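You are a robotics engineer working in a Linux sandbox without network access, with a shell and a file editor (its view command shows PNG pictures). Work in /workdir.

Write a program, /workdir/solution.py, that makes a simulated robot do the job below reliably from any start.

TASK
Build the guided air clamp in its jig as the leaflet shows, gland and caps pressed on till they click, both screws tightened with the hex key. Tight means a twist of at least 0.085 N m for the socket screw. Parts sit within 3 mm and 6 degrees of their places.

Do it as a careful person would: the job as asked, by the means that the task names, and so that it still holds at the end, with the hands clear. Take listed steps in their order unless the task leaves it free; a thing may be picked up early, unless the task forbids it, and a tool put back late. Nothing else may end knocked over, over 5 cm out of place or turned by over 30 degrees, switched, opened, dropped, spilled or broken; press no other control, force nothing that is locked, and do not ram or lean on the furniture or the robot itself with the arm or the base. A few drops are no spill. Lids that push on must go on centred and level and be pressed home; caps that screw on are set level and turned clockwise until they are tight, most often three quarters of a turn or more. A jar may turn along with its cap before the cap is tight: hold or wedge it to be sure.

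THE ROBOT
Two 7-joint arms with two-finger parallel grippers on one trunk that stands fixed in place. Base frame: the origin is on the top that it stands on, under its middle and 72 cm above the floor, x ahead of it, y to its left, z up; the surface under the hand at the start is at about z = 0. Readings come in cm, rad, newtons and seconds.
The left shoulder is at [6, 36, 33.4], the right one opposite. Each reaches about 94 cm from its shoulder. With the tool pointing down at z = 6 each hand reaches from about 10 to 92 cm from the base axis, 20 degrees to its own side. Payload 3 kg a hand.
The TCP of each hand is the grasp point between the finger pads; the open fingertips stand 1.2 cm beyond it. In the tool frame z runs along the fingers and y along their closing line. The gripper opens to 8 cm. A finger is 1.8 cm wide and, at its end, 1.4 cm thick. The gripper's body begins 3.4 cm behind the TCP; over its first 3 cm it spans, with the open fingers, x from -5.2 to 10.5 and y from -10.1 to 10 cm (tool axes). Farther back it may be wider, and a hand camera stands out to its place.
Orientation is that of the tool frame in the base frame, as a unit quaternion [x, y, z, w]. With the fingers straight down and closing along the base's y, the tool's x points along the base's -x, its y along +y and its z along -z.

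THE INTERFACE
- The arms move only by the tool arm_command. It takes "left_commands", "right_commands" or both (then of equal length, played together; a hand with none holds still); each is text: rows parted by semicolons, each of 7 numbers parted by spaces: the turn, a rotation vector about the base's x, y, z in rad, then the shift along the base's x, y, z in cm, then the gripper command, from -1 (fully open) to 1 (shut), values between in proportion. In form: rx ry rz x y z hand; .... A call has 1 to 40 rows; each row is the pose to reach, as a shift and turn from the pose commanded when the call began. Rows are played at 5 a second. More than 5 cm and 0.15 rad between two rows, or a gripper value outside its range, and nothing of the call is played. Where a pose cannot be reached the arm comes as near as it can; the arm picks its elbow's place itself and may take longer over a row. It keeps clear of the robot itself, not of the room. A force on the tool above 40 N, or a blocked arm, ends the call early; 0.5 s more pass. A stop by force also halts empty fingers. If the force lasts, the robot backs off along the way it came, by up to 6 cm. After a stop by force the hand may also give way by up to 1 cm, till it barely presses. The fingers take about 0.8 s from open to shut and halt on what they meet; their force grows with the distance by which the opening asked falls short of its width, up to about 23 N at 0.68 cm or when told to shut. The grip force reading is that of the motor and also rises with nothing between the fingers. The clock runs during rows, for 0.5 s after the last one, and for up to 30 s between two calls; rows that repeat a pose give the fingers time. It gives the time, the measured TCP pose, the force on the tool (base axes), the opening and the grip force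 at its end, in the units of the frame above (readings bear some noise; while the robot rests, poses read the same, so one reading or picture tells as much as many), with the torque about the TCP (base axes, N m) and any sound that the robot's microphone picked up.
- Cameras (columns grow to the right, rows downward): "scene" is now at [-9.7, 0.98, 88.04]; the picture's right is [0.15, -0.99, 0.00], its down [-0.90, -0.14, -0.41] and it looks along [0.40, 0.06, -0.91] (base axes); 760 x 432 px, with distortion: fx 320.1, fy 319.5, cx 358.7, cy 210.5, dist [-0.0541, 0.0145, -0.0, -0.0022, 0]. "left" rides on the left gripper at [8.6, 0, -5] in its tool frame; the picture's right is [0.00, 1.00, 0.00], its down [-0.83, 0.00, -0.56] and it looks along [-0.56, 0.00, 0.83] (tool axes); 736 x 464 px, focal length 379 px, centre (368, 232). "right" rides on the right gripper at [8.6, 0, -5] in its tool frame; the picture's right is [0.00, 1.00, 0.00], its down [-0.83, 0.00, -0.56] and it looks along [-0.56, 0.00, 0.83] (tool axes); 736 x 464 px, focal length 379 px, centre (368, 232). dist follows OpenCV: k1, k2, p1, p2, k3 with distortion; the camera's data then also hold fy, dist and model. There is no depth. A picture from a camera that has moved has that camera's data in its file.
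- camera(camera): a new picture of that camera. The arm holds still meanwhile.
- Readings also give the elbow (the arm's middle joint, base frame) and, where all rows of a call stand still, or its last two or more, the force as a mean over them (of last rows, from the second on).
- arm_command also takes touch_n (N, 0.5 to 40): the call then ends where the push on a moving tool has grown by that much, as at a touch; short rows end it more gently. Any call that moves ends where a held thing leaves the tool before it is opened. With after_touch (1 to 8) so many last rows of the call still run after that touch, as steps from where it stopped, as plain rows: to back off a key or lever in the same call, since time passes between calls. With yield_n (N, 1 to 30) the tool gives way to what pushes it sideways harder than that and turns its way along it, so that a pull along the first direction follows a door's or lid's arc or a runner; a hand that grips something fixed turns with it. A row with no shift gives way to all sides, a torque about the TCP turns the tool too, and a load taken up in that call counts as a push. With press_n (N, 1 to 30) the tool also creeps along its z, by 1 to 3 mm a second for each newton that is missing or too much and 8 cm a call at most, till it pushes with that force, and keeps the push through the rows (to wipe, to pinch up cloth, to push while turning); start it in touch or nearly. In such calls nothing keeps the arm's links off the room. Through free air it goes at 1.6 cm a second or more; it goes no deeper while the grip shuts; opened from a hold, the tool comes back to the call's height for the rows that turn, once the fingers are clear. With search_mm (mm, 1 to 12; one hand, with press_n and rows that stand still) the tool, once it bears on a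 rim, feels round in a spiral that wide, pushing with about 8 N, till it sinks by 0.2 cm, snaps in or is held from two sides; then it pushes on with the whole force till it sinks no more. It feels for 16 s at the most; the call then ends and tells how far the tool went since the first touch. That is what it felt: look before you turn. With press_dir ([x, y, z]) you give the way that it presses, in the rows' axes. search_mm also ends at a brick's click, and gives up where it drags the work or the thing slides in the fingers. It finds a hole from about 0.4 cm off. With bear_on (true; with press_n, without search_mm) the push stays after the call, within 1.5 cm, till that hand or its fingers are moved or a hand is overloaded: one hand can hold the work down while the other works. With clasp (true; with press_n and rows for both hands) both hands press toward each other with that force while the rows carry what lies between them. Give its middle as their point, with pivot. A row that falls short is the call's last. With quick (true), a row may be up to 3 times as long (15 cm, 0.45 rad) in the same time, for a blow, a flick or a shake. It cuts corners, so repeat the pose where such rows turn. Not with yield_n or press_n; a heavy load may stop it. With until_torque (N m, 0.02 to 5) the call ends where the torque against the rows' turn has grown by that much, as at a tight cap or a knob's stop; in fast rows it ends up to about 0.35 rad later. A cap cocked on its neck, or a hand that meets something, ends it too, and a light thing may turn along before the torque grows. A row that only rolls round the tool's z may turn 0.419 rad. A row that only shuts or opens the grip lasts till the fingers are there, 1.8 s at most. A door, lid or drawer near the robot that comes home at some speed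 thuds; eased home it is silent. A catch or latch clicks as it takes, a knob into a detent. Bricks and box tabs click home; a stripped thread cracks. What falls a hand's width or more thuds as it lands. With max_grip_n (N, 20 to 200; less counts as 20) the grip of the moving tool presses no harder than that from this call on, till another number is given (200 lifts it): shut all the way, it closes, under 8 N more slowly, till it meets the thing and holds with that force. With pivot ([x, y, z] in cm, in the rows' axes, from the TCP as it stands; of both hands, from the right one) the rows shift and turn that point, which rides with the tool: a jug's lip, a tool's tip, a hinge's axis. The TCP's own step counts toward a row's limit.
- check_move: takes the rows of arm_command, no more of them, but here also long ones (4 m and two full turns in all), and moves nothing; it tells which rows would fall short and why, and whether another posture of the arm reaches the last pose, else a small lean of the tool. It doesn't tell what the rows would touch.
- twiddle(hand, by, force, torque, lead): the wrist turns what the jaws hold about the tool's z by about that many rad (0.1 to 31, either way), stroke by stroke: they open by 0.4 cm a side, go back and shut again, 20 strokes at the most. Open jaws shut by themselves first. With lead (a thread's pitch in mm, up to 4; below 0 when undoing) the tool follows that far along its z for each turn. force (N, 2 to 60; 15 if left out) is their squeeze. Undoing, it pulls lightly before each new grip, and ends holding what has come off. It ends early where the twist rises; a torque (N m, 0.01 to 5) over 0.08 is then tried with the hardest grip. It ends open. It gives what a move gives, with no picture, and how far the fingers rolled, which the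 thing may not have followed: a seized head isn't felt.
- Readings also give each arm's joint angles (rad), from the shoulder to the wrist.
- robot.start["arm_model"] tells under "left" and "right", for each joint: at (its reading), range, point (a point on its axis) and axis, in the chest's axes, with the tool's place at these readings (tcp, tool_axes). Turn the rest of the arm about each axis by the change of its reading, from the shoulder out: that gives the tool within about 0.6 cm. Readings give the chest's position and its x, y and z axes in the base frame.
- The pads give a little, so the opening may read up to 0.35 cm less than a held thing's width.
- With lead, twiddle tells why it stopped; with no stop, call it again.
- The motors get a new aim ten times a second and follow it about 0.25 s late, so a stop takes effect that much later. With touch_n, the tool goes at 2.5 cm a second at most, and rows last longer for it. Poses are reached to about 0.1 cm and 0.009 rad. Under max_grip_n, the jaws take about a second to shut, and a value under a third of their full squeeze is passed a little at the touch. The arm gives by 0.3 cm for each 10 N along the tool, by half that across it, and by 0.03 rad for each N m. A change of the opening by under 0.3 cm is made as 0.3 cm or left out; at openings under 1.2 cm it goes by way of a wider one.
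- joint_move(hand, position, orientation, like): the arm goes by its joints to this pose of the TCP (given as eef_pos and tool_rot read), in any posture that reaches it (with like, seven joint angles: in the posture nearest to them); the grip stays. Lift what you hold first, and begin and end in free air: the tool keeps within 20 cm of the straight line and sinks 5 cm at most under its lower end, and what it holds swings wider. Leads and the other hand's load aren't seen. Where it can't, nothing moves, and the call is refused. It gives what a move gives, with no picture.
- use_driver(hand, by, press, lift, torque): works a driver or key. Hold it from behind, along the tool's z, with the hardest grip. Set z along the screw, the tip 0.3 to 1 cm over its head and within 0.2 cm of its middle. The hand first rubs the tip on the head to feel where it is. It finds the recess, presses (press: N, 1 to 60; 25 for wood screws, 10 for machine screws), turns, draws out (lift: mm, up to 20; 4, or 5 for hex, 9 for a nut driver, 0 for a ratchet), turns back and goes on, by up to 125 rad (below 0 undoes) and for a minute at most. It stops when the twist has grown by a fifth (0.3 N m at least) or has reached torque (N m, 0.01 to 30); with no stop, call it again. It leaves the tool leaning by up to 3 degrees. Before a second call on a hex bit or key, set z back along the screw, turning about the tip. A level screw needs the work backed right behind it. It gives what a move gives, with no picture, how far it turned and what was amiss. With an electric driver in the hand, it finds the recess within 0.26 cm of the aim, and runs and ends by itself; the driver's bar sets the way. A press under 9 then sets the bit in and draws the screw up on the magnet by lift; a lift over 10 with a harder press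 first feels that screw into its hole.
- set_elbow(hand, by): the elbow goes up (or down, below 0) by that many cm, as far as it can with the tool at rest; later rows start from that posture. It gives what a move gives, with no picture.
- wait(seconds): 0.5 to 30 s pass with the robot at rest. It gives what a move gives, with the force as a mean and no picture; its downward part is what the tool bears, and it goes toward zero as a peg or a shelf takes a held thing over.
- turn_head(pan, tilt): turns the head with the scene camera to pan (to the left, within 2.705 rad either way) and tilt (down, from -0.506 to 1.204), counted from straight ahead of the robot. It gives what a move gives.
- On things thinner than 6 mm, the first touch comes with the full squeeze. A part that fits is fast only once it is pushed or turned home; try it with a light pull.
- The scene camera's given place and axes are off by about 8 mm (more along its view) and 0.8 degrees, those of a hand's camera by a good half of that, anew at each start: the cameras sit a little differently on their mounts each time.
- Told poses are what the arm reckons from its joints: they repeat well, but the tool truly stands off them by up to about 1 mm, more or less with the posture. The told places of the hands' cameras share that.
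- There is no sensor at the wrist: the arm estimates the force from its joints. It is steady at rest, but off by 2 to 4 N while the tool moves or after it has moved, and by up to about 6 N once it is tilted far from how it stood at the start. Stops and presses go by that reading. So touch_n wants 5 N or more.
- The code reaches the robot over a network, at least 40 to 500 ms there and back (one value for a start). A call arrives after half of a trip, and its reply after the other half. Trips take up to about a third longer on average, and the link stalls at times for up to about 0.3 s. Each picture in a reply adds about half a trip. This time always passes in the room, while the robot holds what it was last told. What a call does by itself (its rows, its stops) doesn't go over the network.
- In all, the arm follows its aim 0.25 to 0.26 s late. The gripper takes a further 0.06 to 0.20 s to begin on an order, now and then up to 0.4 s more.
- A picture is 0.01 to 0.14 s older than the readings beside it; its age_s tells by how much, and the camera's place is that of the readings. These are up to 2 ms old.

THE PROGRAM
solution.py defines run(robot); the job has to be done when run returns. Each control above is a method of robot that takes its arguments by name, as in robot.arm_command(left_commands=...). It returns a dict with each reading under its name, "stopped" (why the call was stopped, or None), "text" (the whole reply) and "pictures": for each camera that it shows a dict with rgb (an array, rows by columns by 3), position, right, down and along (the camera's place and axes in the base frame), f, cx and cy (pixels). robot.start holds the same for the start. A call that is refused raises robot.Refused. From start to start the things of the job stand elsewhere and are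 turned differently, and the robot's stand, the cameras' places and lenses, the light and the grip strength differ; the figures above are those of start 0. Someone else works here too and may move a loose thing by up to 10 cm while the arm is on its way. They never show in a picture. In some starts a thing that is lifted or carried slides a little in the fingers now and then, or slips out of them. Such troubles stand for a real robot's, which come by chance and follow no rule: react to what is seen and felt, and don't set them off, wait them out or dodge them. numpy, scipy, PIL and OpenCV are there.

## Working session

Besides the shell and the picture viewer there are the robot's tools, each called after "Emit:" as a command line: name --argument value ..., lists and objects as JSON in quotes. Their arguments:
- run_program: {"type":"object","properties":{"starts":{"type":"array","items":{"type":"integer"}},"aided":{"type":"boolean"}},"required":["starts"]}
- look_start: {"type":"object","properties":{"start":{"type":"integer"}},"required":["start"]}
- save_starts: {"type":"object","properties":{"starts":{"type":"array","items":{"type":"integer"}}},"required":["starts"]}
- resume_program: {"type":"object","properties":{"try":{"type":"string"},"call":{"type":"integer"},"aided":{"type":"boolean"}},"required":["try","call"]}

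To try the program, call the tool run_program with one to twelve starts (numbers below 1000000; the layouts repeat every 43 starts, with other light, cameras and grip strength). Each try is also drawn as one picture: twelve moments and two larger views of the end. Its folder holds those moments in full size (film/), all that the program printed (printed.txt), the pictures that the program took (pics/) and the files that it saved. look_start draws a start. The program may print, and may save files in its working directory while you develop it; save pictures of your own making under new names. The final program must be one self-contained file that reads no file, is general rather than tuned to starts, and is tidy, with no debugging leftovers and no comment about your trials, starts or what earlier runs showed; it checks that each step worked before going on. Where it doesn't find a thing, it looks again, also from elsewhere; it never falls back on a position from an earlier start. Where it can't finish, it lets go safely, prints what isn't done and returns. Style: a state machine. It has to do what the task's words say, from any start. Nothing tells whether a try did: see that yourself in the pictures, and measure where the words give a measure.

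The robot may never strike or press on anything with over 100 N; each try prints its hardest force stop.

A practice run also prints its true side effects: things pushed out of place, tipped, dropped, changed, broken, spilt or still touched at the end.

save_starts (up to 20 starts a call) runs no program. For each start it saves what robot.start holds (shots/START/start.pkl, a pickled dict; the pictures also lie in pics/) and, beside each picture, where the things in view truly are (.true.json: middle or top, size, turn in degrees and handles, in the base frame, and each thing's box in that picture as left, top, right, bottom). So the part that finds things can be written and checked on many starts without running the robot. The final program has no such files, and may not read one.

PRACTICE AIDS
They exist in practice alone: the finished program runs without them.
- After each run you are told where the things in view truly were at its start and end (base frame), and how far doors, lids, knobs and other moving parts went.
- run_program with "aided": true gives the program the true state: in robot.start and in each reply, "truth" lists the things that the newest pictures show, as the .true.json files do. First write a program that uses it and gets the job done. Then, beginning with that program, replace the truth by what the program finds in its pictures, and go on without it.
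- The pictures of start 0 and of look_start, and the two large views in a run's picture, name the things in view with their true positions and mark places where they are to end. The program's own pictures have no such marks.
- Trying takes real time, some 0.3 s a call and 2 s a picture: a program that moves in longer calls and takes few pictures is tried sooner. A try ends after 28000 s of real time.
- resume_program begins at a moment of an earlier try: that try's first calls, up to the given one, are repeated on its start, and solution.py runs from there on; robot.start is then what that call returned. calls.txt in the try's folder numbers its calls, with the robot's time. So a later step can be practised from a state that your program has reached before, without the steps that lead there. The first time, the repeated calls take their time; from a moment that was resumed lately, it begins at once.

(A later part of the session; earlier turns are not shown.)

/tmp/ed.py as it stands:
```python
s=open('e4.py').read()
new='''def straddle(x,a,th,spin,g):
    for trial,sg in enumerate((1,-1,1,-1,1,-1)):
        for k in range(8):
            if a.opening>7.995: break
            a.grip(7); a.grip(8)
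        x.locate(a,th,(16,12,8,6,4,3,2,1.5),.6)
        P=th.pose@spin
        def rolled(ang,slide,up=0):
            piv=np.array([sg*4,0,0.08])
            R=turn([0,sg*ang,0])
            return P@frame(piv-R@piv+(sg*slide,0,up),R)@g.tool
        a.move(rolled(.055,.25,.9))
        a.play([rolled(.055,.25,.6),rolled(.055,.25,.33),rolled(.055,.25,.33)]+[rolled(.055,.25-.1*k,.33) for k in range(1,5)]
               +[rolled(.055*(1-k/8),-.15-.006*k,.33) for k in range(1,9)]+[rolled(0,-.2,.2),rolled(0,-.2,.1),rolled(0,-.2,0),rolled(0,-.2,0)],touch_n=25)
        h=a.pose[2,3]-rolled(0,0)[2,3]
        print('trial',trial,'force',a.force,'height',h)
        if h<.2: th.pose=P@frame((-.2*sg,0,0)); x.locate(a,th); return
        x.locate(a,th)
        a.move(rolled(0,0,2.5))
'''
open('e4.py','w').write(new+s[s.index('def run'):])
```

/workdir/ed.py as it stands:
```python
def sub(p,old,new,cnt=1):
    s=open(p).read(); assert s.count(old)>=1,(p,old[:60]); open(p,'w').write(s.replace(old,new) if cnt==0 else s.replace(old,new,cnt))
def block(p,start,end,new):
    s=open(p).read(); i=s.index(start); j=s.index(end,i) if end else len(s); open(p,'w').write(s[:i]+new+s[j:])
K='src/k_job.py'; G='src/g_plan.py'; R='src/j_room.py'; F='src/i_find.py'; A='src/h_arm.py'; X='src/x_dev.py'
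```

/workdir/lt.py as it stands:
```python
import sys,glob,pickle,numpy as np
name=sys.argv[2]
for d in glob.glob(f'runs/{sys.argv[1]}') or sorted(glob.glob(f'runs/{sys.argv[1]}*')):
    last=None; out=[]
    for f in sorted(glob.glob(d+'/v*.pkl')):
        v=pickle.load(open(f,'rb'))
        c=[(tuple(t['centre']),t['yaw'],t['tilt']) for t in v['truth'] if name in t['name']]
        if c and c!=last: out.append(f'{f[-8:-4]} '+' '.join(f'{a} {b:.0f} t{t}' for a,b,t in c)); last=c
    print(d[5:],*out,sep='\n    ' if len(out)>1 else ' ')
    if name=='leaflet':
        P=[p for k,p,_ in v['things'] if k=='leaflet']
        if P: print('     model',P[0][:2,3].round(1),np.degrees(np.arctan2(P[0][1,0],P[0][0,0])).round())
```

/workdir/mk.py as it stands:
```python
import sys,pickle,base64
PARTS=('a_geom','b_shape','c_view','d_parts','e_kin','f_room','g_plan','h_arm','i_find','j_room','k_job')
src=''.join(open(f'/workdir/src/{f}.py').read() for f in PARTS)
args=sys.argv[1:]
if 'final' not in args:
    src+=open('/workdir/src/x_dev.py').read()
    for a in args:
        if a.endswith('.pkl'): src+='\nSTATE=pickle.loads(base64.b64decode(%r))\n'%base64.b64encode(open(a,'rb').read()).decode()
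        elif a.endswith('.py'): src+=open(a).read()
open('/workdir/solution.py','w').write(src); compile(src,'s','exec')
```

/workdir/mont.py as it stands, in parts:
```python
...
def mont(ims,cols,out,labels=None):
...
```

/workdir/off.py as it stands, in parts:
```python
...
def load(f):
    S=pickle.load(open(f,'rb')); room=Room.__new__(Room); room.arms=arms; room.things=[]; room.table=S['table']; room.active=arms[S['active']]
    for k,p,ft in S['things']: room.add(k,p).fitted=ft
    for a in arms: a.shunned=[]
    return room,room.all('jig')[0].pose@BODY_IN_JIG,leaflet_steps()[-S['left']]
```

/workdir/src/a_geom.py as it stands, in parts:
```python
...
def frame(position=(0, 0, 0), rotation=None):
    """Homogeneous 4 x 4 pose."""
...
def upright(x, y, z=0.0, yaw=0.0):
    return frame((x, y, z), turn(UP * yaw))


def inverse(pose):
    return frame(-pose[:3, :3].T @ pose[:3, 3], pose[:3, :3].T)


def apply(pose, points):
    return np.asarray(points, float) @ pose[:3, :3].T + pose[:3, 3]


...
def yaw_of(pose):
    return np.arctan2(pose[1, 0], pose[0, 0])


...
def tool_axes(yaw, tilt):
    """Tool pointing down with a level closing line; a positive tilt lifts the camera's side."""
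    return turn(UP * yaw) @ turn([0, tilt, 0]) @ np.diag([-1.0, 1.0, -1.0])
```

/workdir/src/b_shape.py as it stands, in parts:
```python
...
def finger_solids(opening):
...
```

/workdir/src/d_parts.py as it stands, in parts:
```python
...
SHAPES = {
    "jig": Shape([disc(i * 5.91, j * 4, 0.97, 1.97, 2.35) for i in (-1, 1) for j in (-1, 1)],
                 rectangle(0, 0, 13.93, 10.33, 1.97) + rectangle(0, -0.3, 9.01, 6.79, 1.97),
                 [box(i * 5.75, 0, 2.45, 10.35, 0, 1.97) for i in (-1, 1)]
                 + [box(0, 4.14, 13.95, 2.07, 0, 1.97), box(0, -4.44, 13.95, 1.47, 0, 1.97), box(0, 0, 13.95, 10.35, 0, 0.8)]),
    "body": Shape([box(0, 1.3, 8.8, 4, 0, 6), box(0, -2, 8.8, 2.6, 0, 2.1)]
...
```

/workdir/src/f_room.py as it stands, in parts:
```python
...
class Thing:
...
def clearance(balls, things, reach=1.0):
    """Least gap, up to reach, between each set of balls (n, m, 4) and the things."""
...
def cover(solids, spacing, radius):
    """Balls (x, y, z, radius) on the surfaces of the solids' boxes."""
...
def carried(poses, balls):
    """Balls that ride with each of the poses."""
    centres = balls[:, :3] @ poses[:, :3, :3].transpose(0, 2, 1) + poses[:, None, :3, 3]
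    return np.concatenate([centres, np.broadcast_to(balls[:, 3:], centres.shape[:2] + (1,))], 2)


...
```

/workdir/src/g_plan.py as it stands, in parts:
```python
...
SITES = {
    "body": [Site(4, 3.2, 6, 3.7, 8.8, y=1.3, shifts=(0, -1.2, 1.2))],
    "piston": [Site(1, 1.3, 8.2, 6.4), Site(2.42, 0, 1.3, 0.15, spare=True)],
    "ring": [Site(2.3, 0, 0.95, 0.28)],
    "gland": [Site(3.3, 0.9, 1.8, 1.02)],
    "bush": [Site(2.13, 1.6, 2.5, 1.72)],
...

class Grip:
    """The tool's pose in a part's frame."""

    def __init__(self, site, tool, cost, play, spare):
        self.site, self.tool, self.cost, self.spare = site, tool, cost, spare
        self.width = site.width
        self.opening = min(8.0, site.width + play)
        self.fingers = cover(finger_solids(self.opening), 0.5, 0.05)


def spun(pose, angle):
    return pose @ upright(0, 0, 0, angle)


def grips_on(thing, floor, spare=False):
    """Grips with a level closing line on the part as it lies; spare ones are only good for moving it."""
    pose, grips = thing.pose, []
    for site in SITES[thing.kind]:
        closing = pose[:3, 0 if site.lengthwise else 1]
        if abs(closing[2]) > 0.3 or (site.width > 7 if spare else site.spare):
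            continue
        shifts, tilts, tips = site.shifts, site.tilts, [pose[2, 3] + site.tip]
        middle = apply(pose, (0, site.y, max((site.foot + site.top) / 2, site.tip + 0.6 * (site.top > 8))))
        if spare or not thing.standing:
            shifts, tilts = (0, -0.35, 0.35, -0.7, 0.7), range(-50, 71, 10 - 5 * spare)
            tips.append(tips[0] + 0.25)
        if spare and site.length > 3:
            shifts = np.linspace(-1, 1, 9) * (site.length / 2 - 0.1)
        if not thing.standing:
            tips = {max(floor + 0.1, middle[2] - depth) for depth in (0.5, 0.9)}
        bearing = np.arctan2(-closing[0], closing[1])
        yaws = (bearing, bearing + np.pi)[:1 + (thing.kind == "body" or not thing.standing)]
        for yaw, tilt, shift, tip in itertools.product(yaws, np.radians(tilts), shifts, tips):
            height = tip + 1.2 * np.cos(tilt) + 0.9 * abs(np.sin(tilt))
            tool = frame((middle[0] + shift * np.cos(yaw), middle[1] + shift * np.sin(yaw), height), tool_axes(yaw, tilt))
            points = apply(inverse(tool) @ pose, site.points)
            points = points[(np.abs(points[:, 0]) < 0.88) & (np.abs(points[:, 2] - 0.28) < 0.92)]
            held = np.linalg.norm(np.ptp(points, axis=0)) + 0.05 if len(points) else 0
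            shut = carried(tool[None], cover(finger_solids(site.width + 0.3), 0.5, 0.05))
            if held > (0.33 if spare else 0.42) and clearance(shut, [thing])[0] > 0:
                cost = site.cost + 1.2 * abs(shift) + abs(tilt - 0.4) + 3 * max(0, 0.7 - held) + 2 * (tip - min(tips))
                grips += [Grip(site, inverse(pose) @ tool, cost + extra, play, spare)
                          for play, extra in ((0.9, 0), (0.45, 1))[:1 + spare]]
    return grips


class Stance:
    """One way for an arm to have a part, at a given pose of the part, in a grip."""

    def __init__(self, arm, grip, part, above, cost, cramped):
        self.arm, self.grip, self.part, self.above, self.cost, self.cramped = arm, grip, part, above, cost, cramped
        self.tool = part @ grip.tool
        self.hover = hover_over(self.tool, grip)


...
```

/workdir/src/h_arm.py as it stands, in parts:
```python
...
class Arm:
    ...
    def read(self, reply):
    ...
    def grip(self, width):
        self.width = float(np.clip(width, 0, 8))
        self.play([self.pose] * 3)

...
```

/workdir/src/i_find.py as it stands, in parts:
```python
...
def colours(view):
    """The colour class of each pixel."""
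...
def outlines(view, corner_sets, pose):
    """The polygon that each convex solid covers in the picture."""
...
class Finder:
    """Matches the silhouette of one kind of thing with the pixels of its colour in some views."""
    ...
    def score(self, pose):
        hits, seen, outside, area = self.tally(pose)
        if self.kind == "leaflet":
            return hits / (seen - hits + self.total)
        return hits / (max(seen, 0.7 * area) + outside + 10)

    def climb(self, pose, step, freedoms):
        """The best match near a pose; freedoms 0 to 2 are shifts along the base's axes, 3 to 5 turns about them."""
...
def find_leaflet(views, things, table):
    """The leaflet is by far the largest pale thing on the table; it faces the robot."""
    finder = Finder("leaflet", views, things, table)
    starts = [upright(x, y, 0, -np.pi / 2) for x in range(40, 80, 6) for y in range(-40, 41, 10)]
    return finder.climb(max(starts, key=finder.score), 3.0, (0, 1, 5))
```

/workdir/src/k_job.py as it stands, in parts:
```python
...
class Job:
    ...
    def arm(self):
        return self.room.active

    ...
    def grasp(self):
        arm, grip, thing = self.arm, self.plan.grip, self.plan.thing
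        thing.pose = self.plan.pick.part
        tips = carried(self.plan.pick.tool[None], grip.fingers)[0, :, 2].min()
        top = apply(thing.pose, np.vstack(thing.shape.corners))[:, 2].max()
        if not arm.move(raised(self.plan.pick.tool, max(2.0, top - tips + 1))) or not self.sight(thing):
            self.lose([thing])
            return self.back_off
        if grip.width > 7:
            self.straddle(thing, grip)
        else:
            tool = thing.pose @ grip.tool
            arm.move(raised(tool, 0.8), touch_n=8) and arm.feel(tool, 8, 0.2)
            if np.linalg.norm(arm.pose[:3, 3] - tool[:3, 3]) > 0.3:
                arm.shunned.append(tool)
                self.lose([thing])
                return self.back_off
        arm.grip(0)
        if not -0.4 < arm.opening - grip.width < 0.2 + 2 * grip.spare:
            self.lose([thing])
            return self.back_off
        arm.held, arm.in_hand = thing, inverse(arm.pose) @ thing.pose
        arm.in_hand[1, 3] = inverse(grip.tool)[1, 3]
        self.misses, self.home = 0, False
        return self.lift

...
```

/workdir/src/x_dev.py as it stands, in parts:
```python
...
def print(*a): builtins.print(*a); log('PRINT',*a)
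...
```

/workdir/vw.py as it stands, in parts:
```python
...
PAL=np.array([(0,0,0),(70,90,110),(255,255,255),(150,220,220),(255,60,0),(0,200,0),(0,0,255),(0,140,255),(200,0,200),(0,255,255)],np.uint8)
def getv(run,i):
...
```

```bash
cd /workdir && cat > /tmp/p.py <<'EOF'
exec(open('ed.py').read())
block(G,"class Grip:","def spun(",'''class Grip:
    """The tool's pose in a part's frame."""

    def __init__(self, site, tool, cost, opening, spare):
        self.width, self.tool, self.cost, self.spare = site.width, tool, cost, spare
        self.opening = min(8.0, opening)
        self.fingers = cover(finger_solids(self.opening), 0.5, 0.05)


''')
block(G,"def grips_on(","class Stance:",'''def grips_on(thing, floor, spare=False):
    """Grips with a level closing line on the part as it lies. Spare ones are only good for moving it: they may be
    far from its middle or askew. Fingers that are no wider than the part do not come off it on the bare table."""
    pose, grips = thing.pose, []
    for site in SITES[thing.kind]:
        closing = pose[:3, 0 if site.lengthwise else 1]
        if abs(closing[2]) > 0.3 or (site.width > 7 if spare else site.spare):
            continue
        spots, tilts, tips = [(shift, 0) for shift in site.shifts], site.tilts, [pose[2, 3] + site.tip]
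        middle = apply(pose, (0, site.y, max((site.foot + site.top) / 2, site.tip + 0.6 * (site.top > 8))))
        if spare or not thing.standing:
            spots, tilts = [(shift, 0) for shift in (0, -0.35, 0.35, -0.7, 0.7)], range(-50, 71, 10 - 5 * spare)
            tips.append(tips[0] + 0.25)
        if spare and site.length > 3:
            spots = [(shift, 0) for shift in np.linspace(-1, 1, 9) * (site.length / 2 - 0.1)]
            spots += [(0, skew) for skew in (-0.8, -0.45, 0.45, 0.8) if site.top < 2]
        if not thing.standing:
            tips = {max(floor + 0.1, middle[2] - depth) for depth in (0.5, 0.9)}
        bearing = np.arctan2(-closing[0], closing[1])
        yaws = (bearing, bearing + np.pi)[:1 + (thing.kind == "body" or not thing.standing)]
        for yaw, tilt, (shift, skew), tip in itertools.product(yaws, np.radians(tilts), spots, tips):
            height = tip + 1.2 * np.cos(tilt) + 0.9 * abs(np.sin(tilt))
            tool = frame((middle[0] + shift * np.cos(yaw), middle[1] + shift * np.sin(yaw), height),
                         tool_axes(yaw + skew, tilt))
            span = site.width / np.cos(skew) + 3 * abs(np.tan(skew))
            points = apply(inverse(tool) @ pose, site.points)
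            points = points[(np.abs(points[:, 0]) < 0.88) & (np.abs(points[:, 2] - 0.28) < 0.92)]
            held = np.linalg.norm(np.ptp(points, axis=0)) + 0.05 if len(points) else 0
            shut = carried(tool[None], cover(finger_solids(span + 0.3), 0.5, 0.05))
            if held > (0.33 if spare else 0.42) and clearance(shut, [thing])[0] > 0:
                cost = site.cost + 1.2 * abs(shift) + 10 * abs(skew) + abs(tilt - 0.4)
                cost += 3 * max(0, 0.7 - held) + 2 * (tip - min(tips))
                grips += [Grip(site, inverse(pose) @ tool, cost + extra, span + play, spare)
                          for play, extra in ((0.9, 0), (0.45, 1))[:1 + spare]]
    return grips


''')
sub(K,'''        if not -0.4 < arm.opening - grip.width < 0.2 + 2 * grip.spare:
''','''        if not grip.width - 0.4 < arm.opening < (grip.opening - 0.1 if grip.spare else grip.width + 0.2):
''')
EOF
python /tmp/p.py && python mk.py && grep -n "\.site" src/*.py; export OMP_NUM_THREADS=1; (python planall.py 24 10 34 39 > pa0.txt 2>&1 &) ; timeout 570 python planall.py 25 41 17 13 > pa1.txt 2>&1; sleep 5; cat pa0.txt pa1.txt | sort -n
```

```text
src/x_exp.py:80:        pre=max(2.0,th.shape.height-g.site.tip+1.0)
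src/x_exp.py:122:        C=s.site(a,th)
src/x_exp.py:145:        s.leave(th,pl,s.B@upright(*seat)); s.site(a); s.save(kind+str(round(seat[0])))
10 24 body:body>(26,12)c12.5t25 cap c6.5 seal:seal>(20,-12)c3.2t15 screw?
13 23 seal:seal>(16,-14)c7.2t20 block:block>(16,-14)c2.0t5 screw c8.6
17 27 body c5.4 gland:gland>(30,54)c14.6t60 plate:plate>(36,-38)c6.3t50 seal c5.5 block:block>(18,-12)c1.6t40
24 20 seal:seal>(20,-4)c11.4t15
25 36 body:body>(20,12)c6.3t55 seal:seal>(34,-36)c13.2t15 seal:seal>(18,-12)c1.0t5 screw:screw>(48,-24)c0.6t10
34 40 body:bush>(16,-14)c0.2t30 ring c11.5 plate c12.5 seal? screw? screw?
39 19 ring:ring>(44,2)c3.1t35 cap c10.7 screw? screw?
41 39 body:bush>(22,10)c0.3t35 body:body>(54,-28)c10.3t10 ring c6.3 plate:plate>(20,12)c5.7t30 seal c6.7
```

```bash
cd /workdir && cat > /tmp/a.py <<'EOF'
exec(open('vw.py').read().split("if __name__")[0])
S=pickle.load(open('runs/039_start10/s0052.pkl','rb')); P=[p for k,p,_ in S['things'] if k=='leaflet'][0]
T=upright(56.6,-21.2,0,np.radians(-91)); ims=[]
for i in (1,4,5,6):
  v=getv('039_start10',i); v.pose=v.told@S['mounts'][v.side=='right']
  for lab in (0,1):
    im=np.ascontiguousarray(PAL[colours(v)] if lab else v.rgb[:,:,::-1].astype(np.uint8))
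    for p,c in((P,(255,0,255)),(T,(0,255,0))):
        for poly in outlines(v,SHAPES['leaflet'].hulls,p): cv2.polylines(im,[poly.astype(np.int32)],True,c,2)
    ims.append(cv2.resize(im,None,fx=.5,fy=.5,interpolation=cv2.INTER_AREA))
mont(ims,4,'v/a.png',list('11445566'))
EOF
python /tmp/a.py
```

```text
(no output)
```

View /workdir/v/a.png

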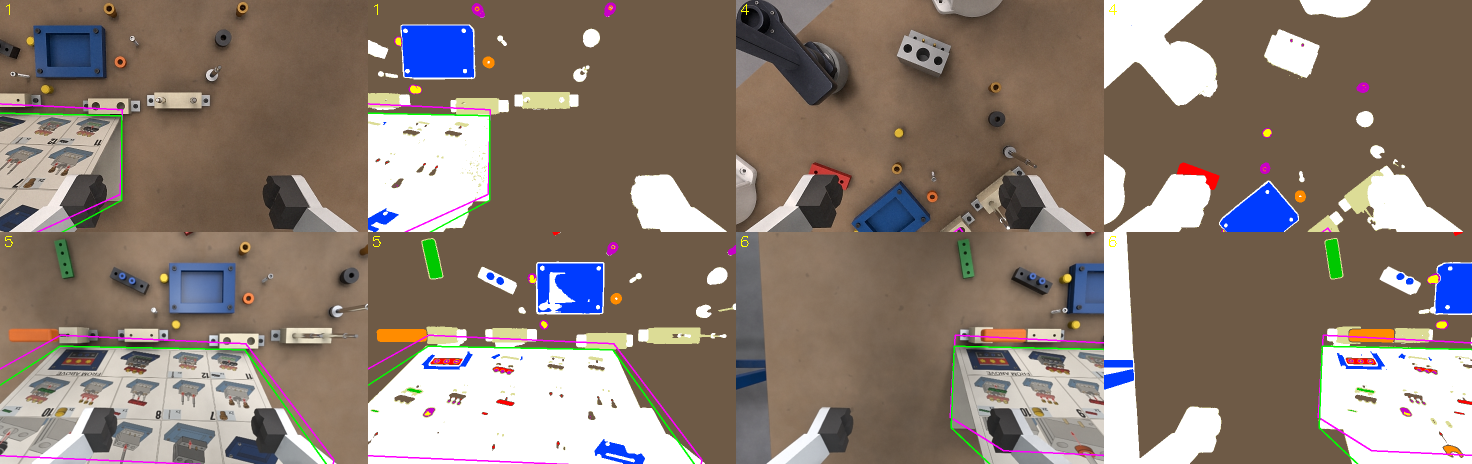

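```bash
cd /workdir && sed -i 's|return hits / (seen - hits + self.total)|return hits / (LW * (seen - hits) + self.total)|' src/i_find.py && cat > /tmp/a.py <<'EOF'
exec(open('vw.py').read().split("if __name__")[0])
for d in sorted(glob.glob('runs/03[79]*')):
    S=pickle.load(open(sorted(glob.glob(d+'/s0*.pkl'))[0],'rb'))
    tr=[t for f in sorted(glob.glob(d+'/v0[0-6]*.pkl')) for t in pickle.load(open(f,'rb'))['truth'] if t['name']=='leaflet'][:1]
    vs=[getv(d[5:],i) for i in range(1,9)]; base=[Thing(k,p) for k,p,_ in S['things'][:3]]
    out=[]
    for LW in (1,3,6):
        for v in vs: v.pose=v.told
        p=find_leaflet(vs,base,S['table'])[1]
        for v in vs: v.pose=v.told@S['mounts'][v.side=='right']
        q=Finder('leaflet',vs,base+[Thing(k,p) for k,p,_ in S['things'] if k=='jig'],S['table']).climb(p,.5,(0,1,5))[1]
        out.append((np.r_[q[:2,3],np.degrees(yaw_of(q))]-(np.r_[tr[0]['centre'][:2],tr[0]['yaw']] if tr else 0)).round(1))
    print(d[5:],*out)
EOF
python /tmp/a.py
```

```text
037_start0 [-0.   0.   0.4] [0.1 0.1 0.7] [0.2 0.1 0.9]
037_start1 [ 0.  -0.1  0. ] [ 0.  -0.1  0. ] [ 0.1 -0.1  0. ]
037_start2 [  61.5   -0.1 -100.3] [  61.6    0.  -100.5] [  61.7   -0.1 -101.1]
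037_start3 [ 62.4   1.4 -90.9] [ 62.4   1.5 -91.1] [ 62.5   1.5 -90.9]
037_start4 [ 66.   -4.7 -96.9] [ 66.1  -4.8 -97.1] [ 66.2  -4.8 -97.2]
037_start6 [ 0.1  0.  -0.4] [ 0.1  0.  -0.2] [ 0.2  0.2 -0.1]
037_start7 [ 68.   -5.7 -92.5] [ 68.   -5.8 -92.4] [ 68.1  -5.8 -92.6]
037_start8 [-0.1  0.  -0.3] [-0.   0.1 -0.8] [ 0.1  0.  -0.3]
039_start1 [ 0.  -0.1  0. ] [ 0.  -0.1  0. ] [ 0.1 -0.1  0.1]
039_start10 [-1.9 -0.1 -1.6] [-0.  -0.1 -0.1] [-0.1 -0.1  0. ]
039_start17 [-0.1 -0.2 -0.4] [ 0.  -0.1 -0.6] [ 0.4 -0.  -1.2]
039_start2 [  61.4   -0.2 -100.3] [  61.5   -0.1 -100.4] [  61.6   -0.1 -100.5]
039_start25 [-0.  -0.2  0.4] [ 0.1 -0.2  0.4] [ 0.2 -0.2  0.6]
039_start3 [ 62.4   1.4 -91.2] [ 62.4   1.5 -91.1] [ 62.7   1.4 -90.5]
039_start34 [-0.  -0.  -0.4] [ 0.2 -0.1 -1. ] [ 0.1  0.1 -0.9]
039_start6 [ 0.1 -0.1 -0.1] [ 0.1  0.  -0.4] [ 0.3  0.  -0.1]
```

```bash
cd /workdir && sed -i 's|(LW \* (seen - hits)|(3 * (seen - hits)|' src/i_find.py && python mk.py && ls runs | grep start9; python lt.py 028_start9 screw | head; ls runs/028_start9/v*.pkl | wc -l; grep -h "SEEK\|STOCK" runs/02[0-9]_start9/log.txt | head
```

```text
010_start9
016_start9
017_start9
018_start9
019_start9
020_start9
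021_start9
022_start9
023_start9
024_start9
025_start9
027_start9
028_start9
029_start9
030_start9
031_start9
028_start9
0ls: cannot access 'runs/028_start9/v*.pkl': No such file or directory
```

Emit:
run_program --starts '[9,10,13,24,25,35,36,39,41,44]' --aided true

```text
start 9: the program ran to its end; ended at 404 s after 228 calls; force stops 0; side effects: none; picture: runs/042_start9/film.png
truly, at the start (base frame, cm): cylinder body middle [17.9, 21.8, 3.0], turned -61.0 degrees; piston middle [22.2, 33.2, 5.2], turned -67.0 degrees; bumper ring middle [32.4, 23.1, 0.5], turned 151.0 degrees; guide bush middle [43.2, 44.7, 1.3], turned 113.0 degrees; guide rod middle [44.0, 35.5, 5.6], turned -90.0 degrees; guide bush middle [53.8, 41.8, 1.3], turned 155.0 degrees; guide rod middle [44.0, 29.5, 5.6], turned -90.0 degrees; push plate middle [30.9, -33.4, 0.6], turned 121.0 degrees; seal plate middle [49.4, -0.9, 0.4], turned 98.0 degrees; port block middle [15.7, 1.0, 1.5], turned 138.0 degrees; rod gland middle [36.0, 48.7, 0.9], turned 114.0 degrees; lock cap middle [26.9, 19.2, 0.8], turned -166.0 degrees; lock cap middle [27.1, -13.5, 0.8], turned 178.0 degrees; lock cap middle [27.8, -18.4, 0.8], turned -14.0 degrees; socket screw middle [42.9, -24.6, 1.9], turned 10.0 degrees; socket screw middle [45.2, 20.2, 2.0], turned 112.0 degrees
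truly, at the end (base frame, cm): cylinder body middle [33.8, 10.0, 3.8], turned -90.0 degrees; piston middle [35.1, 10.0, 6.8], turned -52.0 degrees; guide bush middle [35.1, 7.0, 6.5], turned 67.0 degrees; guide rod middle [44.0, 35.5, 5.6], turned -90.0 degrees; guide bush middle [35.0, 13.0, 6.5], turned 95.0 degrees; push plate middle [30.9, -33.4, 0.6], turned 121.0 degrees; seal plate middle [49.4, -0.9, 0.4], turned 98.0 degrees; port block middle [15.7, 1.0, 1.5], turned 138.0 degrees; rod gland middle [35.1, 10.0, 6.9], turned 143.0 degrees; lock cap middle [26.9, 19.2, 0.8], turned -166.0 degrees; lock cap middle [27.1, -13.5, 0.8], turned 178.0 degrees; lock cap middle [27.8, -18.4, 0.8], turned -14.0 degrees; socket screw middle [42.9, -24.6, 1.9], turned 10.0 degrees; socket screw middle [45.2, 20.2, 2.0], turned 112.0 degrees; leaflet middle [64.3, 10.5, 13.3], turned -95.0 degrees; tee handle hex key middle [44.0, -17.0, 7.5], turned -90.0 degrees
Trouble: the left arm was stopped on its way.
Trouble: the left arm was stopped on its way.
Trouble: the left arm was stopped on its way.
Trouble: the left arm was stopped on its way.
Trouble: the left arm was stopped on its way.
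Not done: fit the rod, fit the rod, fit the plate, fit the cap, fit the cap, fit the cap, fit the seal, fit the block, fit the screw, fit the screw, tighten a screw, tighten a screw, put the key back.

start 10: the program ran to its end; ended at 1342 s after 676 calls; force stops 0; side effects: none; picture: runs/042_start10/film.png
truly, at the start (base frame, cm): cylinder body middle [11.2, 18.7, 3.0], turned -151.0 degrees; piston middle [38.7, 19.5, 5.2], turned -84.0 degrees; bumper ring middle [35.9, 0.2, 0.5], turned -144.0 degrees; guide bush middle [25.7, 25.3, 1.3], turned -126.0 degrees; guide rod middle [44.0, 15.5, 5.6], turned -90.0 degrees; guide bush middle [25.8, -1.2, 1.3], turned 68.0 degrees; guide rod middle [44.0, 9.5, 5.6], turned -90.0 degrees; push plate middle [17.9, -14.3, 0.6], turned -151.0 degrees; seal plate middle [27.5, -39.9, 0.4], turned -170.0 degrees; port block middle [32.3, -25.6, 1.5], turned -115.0 degrees; rod gland middle [31.2, 21.7, 0.9], turned 147.0 degrees; lock cap middle [41.7, -15.6, 0.8], turned -157.0 degrees; lock cap middle [20.3, 3.8, 0.8], turned -45.0 degrees; lock cap middle [31.7, -18.1, 0.8], turned -33.0 degrees; socket screw middle [32.0, 3.7, 1.9], turned 169.0 degrees; leaflet middle [56.6, -21.2, 13.3], turned -91.0 degrees
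truly, at the end (base frame, cm): cylinder body middle [33.7, -10.0, 3.8], turned -91.0 degrees; guide bush middle [35.1, -7.1, 6.5], turned -68.0 degrees; guide bush middle [35.0, -13.1, 6.5], turned 114.0 degrees; push plate middle [35.0, -10.0, 10.4], turned 89.0 degrees; seal plate middle [31.6, -10.0, 3.3], turned 89.0 degrees; port block middle [31.7, -10.0, 5.2], turned 89.0 degrees; rod gland middle [35.0, -10.0, 6.9], turned 70.0 degrees; lock cap middle [35.1, -7.0, 11.8], turned 158.0 degrees; lock cap middle [35.0, -10.0, 11.8], turned -49.0 degrees; lock cap middle [35.0, -13.1, 11.8], turned -17.0 degrees; socket screw middle [31.7, -13.0, 4.2], turned 46.0 degrees; socket screw middle [31.7, -7.0, 4.2], turned -76.0 degrees; tee handle hex key middle [44.0, -36.9, 7.5], turned -90.0 degrees; leaflet middle [56.6, -21.2, 13.3], turned -91.0 degrees
The clamp is built, both screws are tight and the key is back in its holder.

start 13: the program ran to its end; ended at 1181 s after 627 calls; force stops 0; side effects: none; picture: runs/042_start13/film.png
truly, at the start (base frame, cm): cylinder body middle [12.4, -3.1, 3.0], turned -58.0 degrees; piston middle [12.0, 17.7, 5.2], turned -59.0 degrees; bumper ring middle [32.7, 22.8, 0.5], turned -174.0 degrees; guide bush middle [27.6, 31.7, 1.3], turned 64.0 degrees; guide rod middle [39.0, 20.5, 5.6], turned -90.0 degrees; guide bush middle [26.4, 13.9, 1.3], turned 131.0 degrees; guide rod middle [39.0, 14.5, 5.6], turned -90.0 degrees; push plate middle [44.4, -19.2, 0.6], turned 68.0 degrees; seal plate middle [8.4, -20.0, 0.4], turned -125.0 degrees; port block middle [30.7, -34.4, 1.5], turned 84.0 degrees; rod gland middle [36.5, -7.5, 0.9], turned -24.0 degrees; lock cap middle [20.7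, -1.0, 0.8], turned -12.0 degrees; lock cap middle [32.1, -16.2, 0.8], turned 150.0 degrees; lock cap middle [45.3, -9.1, 0.8], turned 2.0 degrees; tee handle hex key middle [39.0, -32.0, 7.5], turned -90.0 degrees; leaflet middle [62.8, 1.5, 13.3], turned -87.0 degrees
truly, at the end (base frame, cm): cylinder body middle [28.7, -5.0, 3.8], turned -91.0 degrees; push plate middle [30.0, -5.0, 10.4], turned 90.0 degrees; seal plate middle [26.7, -5.0, 3.3], turned 89.0 degrees; port block middle [26.7, -5.0, 5.2], turned -91.0 degrees; rod gland middle [30.0, -5.0, 6.9], turned -25.0 degrees; lock cap middle [30.0, -2.0, 11.8], turned 17.0 degrees; lock cap middle [30.0, -5.0, 11.8], turned 166.0 degrees; lock cap middle [29.9, -8.0, 11.8], turned -29.0 degrees; tee handle hex key middle [39.0, -32.2, 7.5], turned -90.0 degrees
The clamp is built, both screws are tight and the key is back in its holder.

start 24: the program ran to its end; ended at 628 s after 328 calls; force stops 0; side effects: none; picture: runs/042_start24/film.png
truly, at the start (base frame, cm): cylinder body middle [18.4, 15.3, 3.0], turned -173.0 degrees; piston middle [27.7, 15.2, 5.2], turned -72.0 degrees; bumper ring middle [37.4, 26.1, 0.5], turned 15.0 degrees; guide bush middle [50.1, -18.4, 1.3], turned 38.0 degrees; guide rod middle [44.0, 25.5, 5.6], turned -90.0 degrees; guide bush middle [18.7, -8.2, 1.3], turned 123.0 degrees; guide rod middle [44.0, 19.5, 5.6], turned -90.0 degrees; push plate middle [17.0, 2.6, 0.6], turned 46.0 degrees; seal plate middle [8.0, -17.4, 0.4], turned -81.0 degrees; port block middle [35.0, -13.6, 1.5], turned -30.0 degrees; rod gland middle [23.3, 32.8, 0.9], turned -105.0 degrees; lock cap middle [19.7, -19.7, 0.8], turned 102.0 degrees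; lock cap middle [33.3, 14.1, 0.8], turned -63.0 degrees; lock cap middle [51.4, -26.7, 0.8], turned -86.0 degrees; socket screw middle [49.1, -5.0, 1.9], turned 150.0 degrees; socket screw middle [49.7, 1.0, 1.9], turned -135.0 degrees
truly, at the end (base frame, cm): cylinder body middle [33.7, 0.0, 3.8], turned -89.0 degrees; piston middle [35.0, 0.0, 6.8], turned -73.0 degrees; guide bush middle [35.0, 3.0, 6.5], turned 127.0 degrees; guide rod middle [44.0, 25.5, 5.6], turned -92.0 degrees; guide bush middle [35.1, -3.0, 6.5], turned 119.0 degrees; guide rod middle [35.1, -3.1, 6.8], turned -90.0 degrees; push plate middle [17.0, 2.6, 0.6], turned 46.0 degrees; seal plate middle [8.0, -17.4, 0.4], turned -81.0 degrees; port block middle [35.0, -13.6, 1.5], turned -30.0 degrees; rod gland middle [35.0, 0.0, 6.9], turned -99.0 degrees; lock cap middle [19.7, -19.7, 0.8], turned 102.0 degrees; lock cap middle [33.3, 14.1, 0.8], turned -63.0 degrees; lock cap middle [51.4, -26.7, 0.8], turned -86.0 degrees
The rod slipped out of the fingers.
Not done: fit the rod, fit the plate, fit the cap, fit the cap, fit the cap, fit the seal, fit the block, fit the screw, fit the screw, tighten a screw, tighten a screw, put the key back.

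start 25: the program ran to its end; ended at 1033 s after 531 calls; force stops 0; side effects: none; picture: runs/042_start25/film.png
truly, at the start (base frame, cm): cylinder body middle [13.6, 0.1, 3.0], turned -87.0 degrees; piston middle [24.2, -0.2, 5.2], turned -67.0 degrees; bumper ring middle [21.1, -11.2, 0.5], turned 52.0 degrees; guide bush middle [10.4, -15.5, 1.3], turned -164.0 degrees; guide rod middle [44.0, 5.5, 5.6], turned -90.0 degrees; guide bush middle [31.1, -7.7, 1.3], turned 118.0 degrees; guide rod middle [44.0, -0.5, 5.6], turned -90.0 degrees; push plate middle [47.4, -59.7, 0.6], turned -119.0 degrees; seal plate middle [51.4, -30.0, 0.4], turned 105.0 degrees; port block middle [24.2, -20.2, 1.5], turned 39.0 degrees; rod gland middle [32.2, 15.8, 0.9], turned -180.0 degrees; lock cap middle [25.3, -26.5, 0.8], turned -106.0 degrees; lock cap middle [49.9, -19.8, 0.8], turned 92.0 degrees; socket screw middle [52.4, -39.8, 1.9], turned 40.0 degrees; tee handle hex key middle [44.0, -47.0, 7.5], turned -90.0 degrees; leaflet middle [67.1, -25.9, 13.3], turned -88.0 degrees
truly, at the end (base frame, cm): cylinder body middle [33.6, -20.0, 3.8], turned -90.0 degrees; piston middle [34.9, -20.0, 6.8], turned -22.0 degrees; guide bush middle [35.0, -17.0, 6.5], turned -81.0 degrees; guide rod middle [35.0, -17.0, 6.8], turned -117.0 degrees; guide bush middle [34.9, -22.9, 6.5], turned 125.0 degrees; guide rod middle [34.9, -23.0, 6.8], turned -134.0 degrees; push plate middle [34.9, -20.0, 10.4], turned 89.0 degrees; seal plate middle [31.6, -20.0, 3.4], turned -90.0 degrees; port block middle [31.6, -20.0, 5.2], turned 90.0 degrees; rod gland middle [34.9, -20.0, 6.9], turned 99.0 degrees; lock cap middle [34.9, -23.0, 11.8], turned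 -134.0 degrees; lock cap middle [34.9, -20.0, 11.8], turned 107.0 degrees; lock cap middle [35.0, -16.9, 11.8], turned 50.0 degrees; socket screw middle [31.6, -23.0, 4.8], turned -105.0 degrees; socket screw middle [31.6, -17.0, 4.8], turned 160.0 degrees
Not done: tighten a screw, tighten a screw, put the key back.

start 35: the program ran to its end; ended at 1197 s after 628 calls; force stops 0; side effects: none; picture: runs/042_start35/film.png
truly, at the start (base frame, cm): cylinder body middle [28.5, 44.3, 3.0], turned -4.0 degrees; bumper ring middle [30.0, 67.1, 0.5], turned -95.0 degrees; guide bush middle [26.1, 61.7, 1.3], turned -146.0 degrees; guide rod middle [44.0, 55.5, 5.6], turned -90.0 degrees; guide bush middle [37.6, 18.7, 1.3], turned -125.0 degrees; guide rod middle [44.0, 49.5, 5.6], turned -90.0 degrees; push plate middle [14.2, 20.0, 0.6], turned 67.0 degrees; seal plate middle [24.3, 12.3, 0.4], turned 19.0 degrees; port block middle [46.9, -6.4, 1.5], turned 167.0 degrees; rod gland middle [18.2, 29.5, 0.9], turned 41.0 degrees; lock cap middle [18.0, -1.9, 0.8], turned 69.0 degrees; lock cap middle [27.3, 32.0, 0.8], turned 76.0 degrees; socket screw middle [44.5, 26.7, 1.9], turned 74.0 degrees; socket screw middle [14.8, 2.5, 1.9], turned -124.0 degrees; tee handle hex key middle [44.0, 3.0, 7.5], turned -90.0 degrees; leaflet middle [64.8, 42.0, 13.3], turned -81.0 degrees
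truly, at the end (base frame, cm): cylinder body middle [33.7, 30.0, 3.8], turned -91.0 degrees; guide bush middle [35.1, 33.0, 6.5], turned -121.0 degrees; guide rod middle [35.1, 33.0, 6.8], turned -135.0 degrees; guide bush middle [35.0, 27.0, 6.5], turned -120.0 degrees; push plate middle [35.0, 30.0, 10.4], turned 89.0 degrees; seal plate middle [31.7, 30.1, 3.3], turned 89.0 degrees; port block middle [31.7, 30.1, 5.2], turned 89.0 degrees; rod gland middle [35.0, 30.0, 6.9], turned 25.0 degrees; lock cap middle [35.0, 30.0, 11.8], turned -9.0 degrees; lock cap middle [35.1, 33.0, 11.8], turned 136.0 degrees; lock cap middle [35.0, 27.0, 11.8], turned -69.0 degrees; socket screw middle [31.7, 27.0, 4.2], turned -83.0 degrees; tee handle hex key middle [44.0, 3.2, 7.5], turned -90.0 degrees
Trouble: the right arm does not get there with the plate.
The clamp is built, both screws are tight and the key is back in its holder.

start 36: the program ran to its end; ended at 1403 s after 704 calls; force stops 0; side effects: none; picture: runs/042_start36/film.png
truly, at the start (base frame, cm): cylinder body middle [24.4, 28.7, 3.0], turned 65.0 degrees; piston middle [27.8, 18.6, 5.2], turned -83.0 degrees; bumper ring middle [20.7, -9.0, 0.5], turned 55.0 degrees; guide bush middle [29.5, 6.0, 1.3], turned -176.0 degrees; guide rod middle [44.0, 15.5, 5.6], turned -90.0 degrees; guide bush middle [35.3, 8.6, 1.3], turned -36.0 degrees; guide rod middle [44.0, 9.5, 5.6], turned -90.0 degrees; push plate middle [33.1, -39.8, 0.6], turned 115.0 degrees; seal plate middle [38.7, -23.4, 0.4], turned 107.0 degrees; port block middle [17.7, -20.7, 1.5], turned 131.0 degrees; rod gland middle [43.7, 27.8, 0.9], turned -60.0 degrees; lock cap middle [40.5, -7.7, 0.8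], turned 50.0 degrees; lock cap middle [26.6, -16.5, 0.8], turned -117.0 degrees; tee handle hex key middle [44.0, -37.0, 7.5], turned -90.0 degrees; leaflet middle [63.4, -17.7, 13.3], turned -91.0 degrees
truly, at the end (base frame, cm): cylinder body middle [33.7, -10.0, 3.8], turned -91.0 degrees; piston middle [35.0, -10.0, 6.8], turned -143.0 degrees; guide bush middle [34.9, -13.0, 6.5], turned 142.0 degrees; guide rod middle [35.0, -7.1, 6.8], turned -135.0 degrees; guide bush middle [35.1, -7.1, 6.5], turned -68.0 degrees; guide rod middle [34.9, -13.0, 6.8], turned -105.0 degrees; push plate middle [35.0, -10.0, 10.4], turned -92.0 degrees; seal plate middle [31.7, -10.0, 3.3], turned 90.0 degrees; port block middle [31.7, -9.9, 5.2], turned -91.0 degrees; rod gland middle [35.0, -10.0, 6.9], turned -81.0 degrees; lock cap middle [34.9, -13.0, 11.8], turned -9.0 degrees; lock cap middle [35.0, -10.0, 11.8], turned -71.0 degrees; lock cap middle [35.0, -7.1, 11.8], turned -157.0 degrees; socket screw middle [31.7, -13.0, 4.2], turned -65.0 degrees; socket screw middle [31.7, -7.0, 4.2], turned 160.0 degrees; tee handle hex key middle [44.0, -37.1, 7.5], turned -90.0 degrees
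The clamp is built, both screws are tight and the key is back in its holder.

start 39: the program ran to its end; ended at 897 s after 512 calls; force stops 0; side effects: none; picture: runs/042_start39/film.png
truly, at the start (base frame, cm): cylinder body middle [27.1, 20.1, 3.0], turned -102.0 degrees; piston middle [17.2, 21.0, 5.2], turned -98.0 degrees; bumper ring middle [35.9, 5.6, 0.5], turned -10.0 degrees; guide bush middle [54.3, 35.2, 1.3], turned 163.0 degrees; guide rod middle [39.0, 30.5, 5.6], turned -90.0 degrees; guide bush middle [31.4, -8.0, 1.3], turned 27.0 degrees; guide rod middle [39.0, 24.5, 5.6], turned -90.0 degrees; push plate middle [27.2, -28.0, 0.6], turned 98.0 degrees; seal plate middle [20.7, -2.7, 0.4], turned 159.0 degrees; port block middle [23.4, -11.6, 1.5], turned -88.0 degrees; rod gland middle [21.4, 28.7, 0.9], turned 81.0 degrees; lock cap middle [35.3, 18.7, 0.8], turned 143.0 degrees; lock cap middle [49.0, -19.5, 0.8], turned 71.0 degrees; lock cap middle [1.6, -13.8, 0.8], turned -18.0 degrees; leaflet middle [61.6, 10.4, 13.3], turned -84.0 degrees; tee handle hex key middle [39.0, -22.0, 7.5], turned -90.0 degrees
truly, at the end (base frame, cm): cylinder body middle [28.7, 5.0, 3.8], turned -90.0 degrees; push plate middle [30.0, 5.1, 10.4], turned 90.0 degrees; seal plate middle [26.7, 5.0, 3.4], turned 90.0 degrees; port block middle [26.7, 5.0, 5.2], turned 91.0 degrees; rod gland middle [30.0, 5.0, 6.9], turned 96.0 degrees; lock cap middle [30.0, 5.0, 11.8], turned 119.0 degrees; lock cap middle [30.1, 2.1, 11.8], turned 151.0 degrees; lock cap middle [30.0, 8.0, 11.8], turned -75.0 degrees; tee handle hex key middle [45.3, -31.8, 1.0], turned 157.0 degrees
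The key slipped out of the fingers.
Not done: put the key back, tighten a screw, tighten a screw, put the key back.

start 41: the program ran to its end; ended at 1514 s after 661 calls; force stops 0; side effects: none; picture: runs/042_start41/film.png
truly, at the start (base frame, cm): cylinder body middle [12.1, 16.8, 3.0], turned 78.0 degrees; piston middle [17.9, 24.9, 5.2], turned -64.0 degrees; guide bush middle [33.6, 9.3, 2.1], turned 64.0 degrees; guide rod middle [44.0, 35.5, 5.6], turned -90.0 degrees; guide bush middle [39.7, -6.1, 1.3], turned 82.0 degrees; guide rod middle [44.0, 29.5, 5.6], turned -90.0 degrees; push plate middle [51.0, 8.5, 0.6], turned -124.0 degrees; seal plate middle [13.2, -8.9, 0.4], turned -126.0 degrees; port block middle [25.8, -6.9, 1.5], turned 4.0 degrees; rod gland middle [28.5, 36.4, 0.9], turned -118.0 degrees; lock cap middle [32.4, 30.8, 0.8], turned -89.0 degrees; lock cap middle [35.0, -13.0, 0.8], turned 64.0 degrees; lock cap middle [21.2, 1.8, 0.8], turned 119.0 degrees; tee handle hex key middle [44.0, -17.0, 7.5], turned -90.0 degrees; leaflet middle [66.2, 13.5, 13.3], turned -90.0 degrees
truly, at the end (base frame, cm): cylinder body middle [33.7, 10.0, 3.8], turned -91.0 degrees; guide bush middle [35.1, 13.0, 6.5], turned 49.0 degrees; guide bush middle [35.0, 7.0, 6.5], turned 159.0 degrees; guide rod middle [35.0, 7.0, 6.8], turned -121.0 degrees; push plate middle [35.0, 10.0, 10.4], turned 90.0 degrees; seal plate middle [31.7, 10.0, 3.3], turned 90.0 degrees; port block middle [31.7, 10.0, 5.2], turned 90.0 degrees; rod gland middle [35.0, 10.0, 6.9], turned -125.0 degrees; lock cap middle [35.0, 13.0, 11.8], turned -42.0 degrees; lock cap middle [35.0, 7.0, 11.8], turned 107.0 degrees; lock cap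 middle [35.0, 10.0, 11.8], turned 135.0 degrees; socket screw middle [31.7, 7.0, 4.2], turned -10.0 degrees; tee handle hex key middle [44.0, -16.9, 7.5], turned -89.0 degrees; leaflet middle [66.2, 13.5, 13.3], turned -90.0 degrees
The clamp is built, both screws are tight and the key is back in its holder.

start 44: the program ran to its end; ended at 1244 s after 499 calls; force stops 0; side effects: none; picture: runs/042_start44/film.png
truly, at the start (base frame, cm): cylinder body middle [46.3, -2.7, 3.0], turned 21.0 degrees; piston middle [20.0, 19.3, 5.2], turned -90.0 degrees; bumper ring middle [21.8, 3.6, 0.5], turned 123.0 degrees; guide bush middle [31.7, -10.3, 1.3], turned 44.0 degrees; guide rod middle [44.0, 25.5, 5.6], turned -90.0 degrees; guide bush middle [22.5, 24.3, 1.3], turned 51.0 degrees; guide rod middle [44.0, 19.5, 5.6], turned -90.0 degrees; push plate middle [33.2, -22.1, 0.6], turned 154.0 degrees; seal plate middle [22.8, -20.4, 0.4], turned -8.0 degrees; port block middle [12.7, -1.8, 1.5], turned 1.0 degrees; rod gland middle [35.4, 21.0, 0.9], turned -52.0 degrees; lock cap middle [28.4, 19.9, 0.8], turned 30.0 degrees; lock cap middle [52.2, 6.9, 0.8], turned -94.0 degrees; lock cap middle [29.1, -15.5, 0.8], turned 87.0 degrees; socket screw middle [30.3, -33.4, 1.9], turned 77.0 degrees; socket screw middle [19.3, -0.7, 1.9], turned 36.0 degrees
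truly, at the end (base frame, cm): cylinder body middle [33.7, 0.0, 3.8], turned -90.0 degrees; piston middle [35.0, 0.0, 6.8], turned 12.0 degrees; guide bush middle [34.9, -2.9, 6.5], turned 68.0 degrees; guide rod middle [35.0, 3.0, 6.8], turned -43.0 degrees; guide bush middle [35.0, 3.0, 6.5], turned 113.0 degrees; guide rod middle [31.9, -12.8, 0.5], turned 38.0 degrees; push plate middle [33.2, -22.6, 0.6], turned 153.0 degrees; seal plate middle [22.8, -20.4, 0.4], turned -8.0 degrees; port block middle [12.7, -1.8, 1.5], turned 1.0 degrees; rod gland middle [35.0, 0.1, 6.9], turned -97.0 degrees; lock cap middle [28.4, 19.9, 0.8], turned 30.0 degrees; lock cap middle [52.2, 6.9, 0.8], turned -94.0 degrees; lock cap middle [29.1, -15.5, 0.8], turned 87.0 degrees; socket screw middle [30.3, -33.4, 1.9], turned 77.0 degrees; socket screw middle [19.3, -0.7, 1.9], turned 36.0 degrees; leaflet middle [65.8, 3.4, 13.3], turned -93.0 degrees
Trouble: the plate does not go in.
Trouble: the plate does not go in.
Trouble: the plate does not go in.
Trouble: the plate does not go in.
Trouble: the plate does not go in.
Not done: fit the plate, fit the cap, fit the cap, fit the cap, fit the seal, fit the block, fit the screw, fit the screw, tighten a screw, tighten a screw, put the key back.
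```

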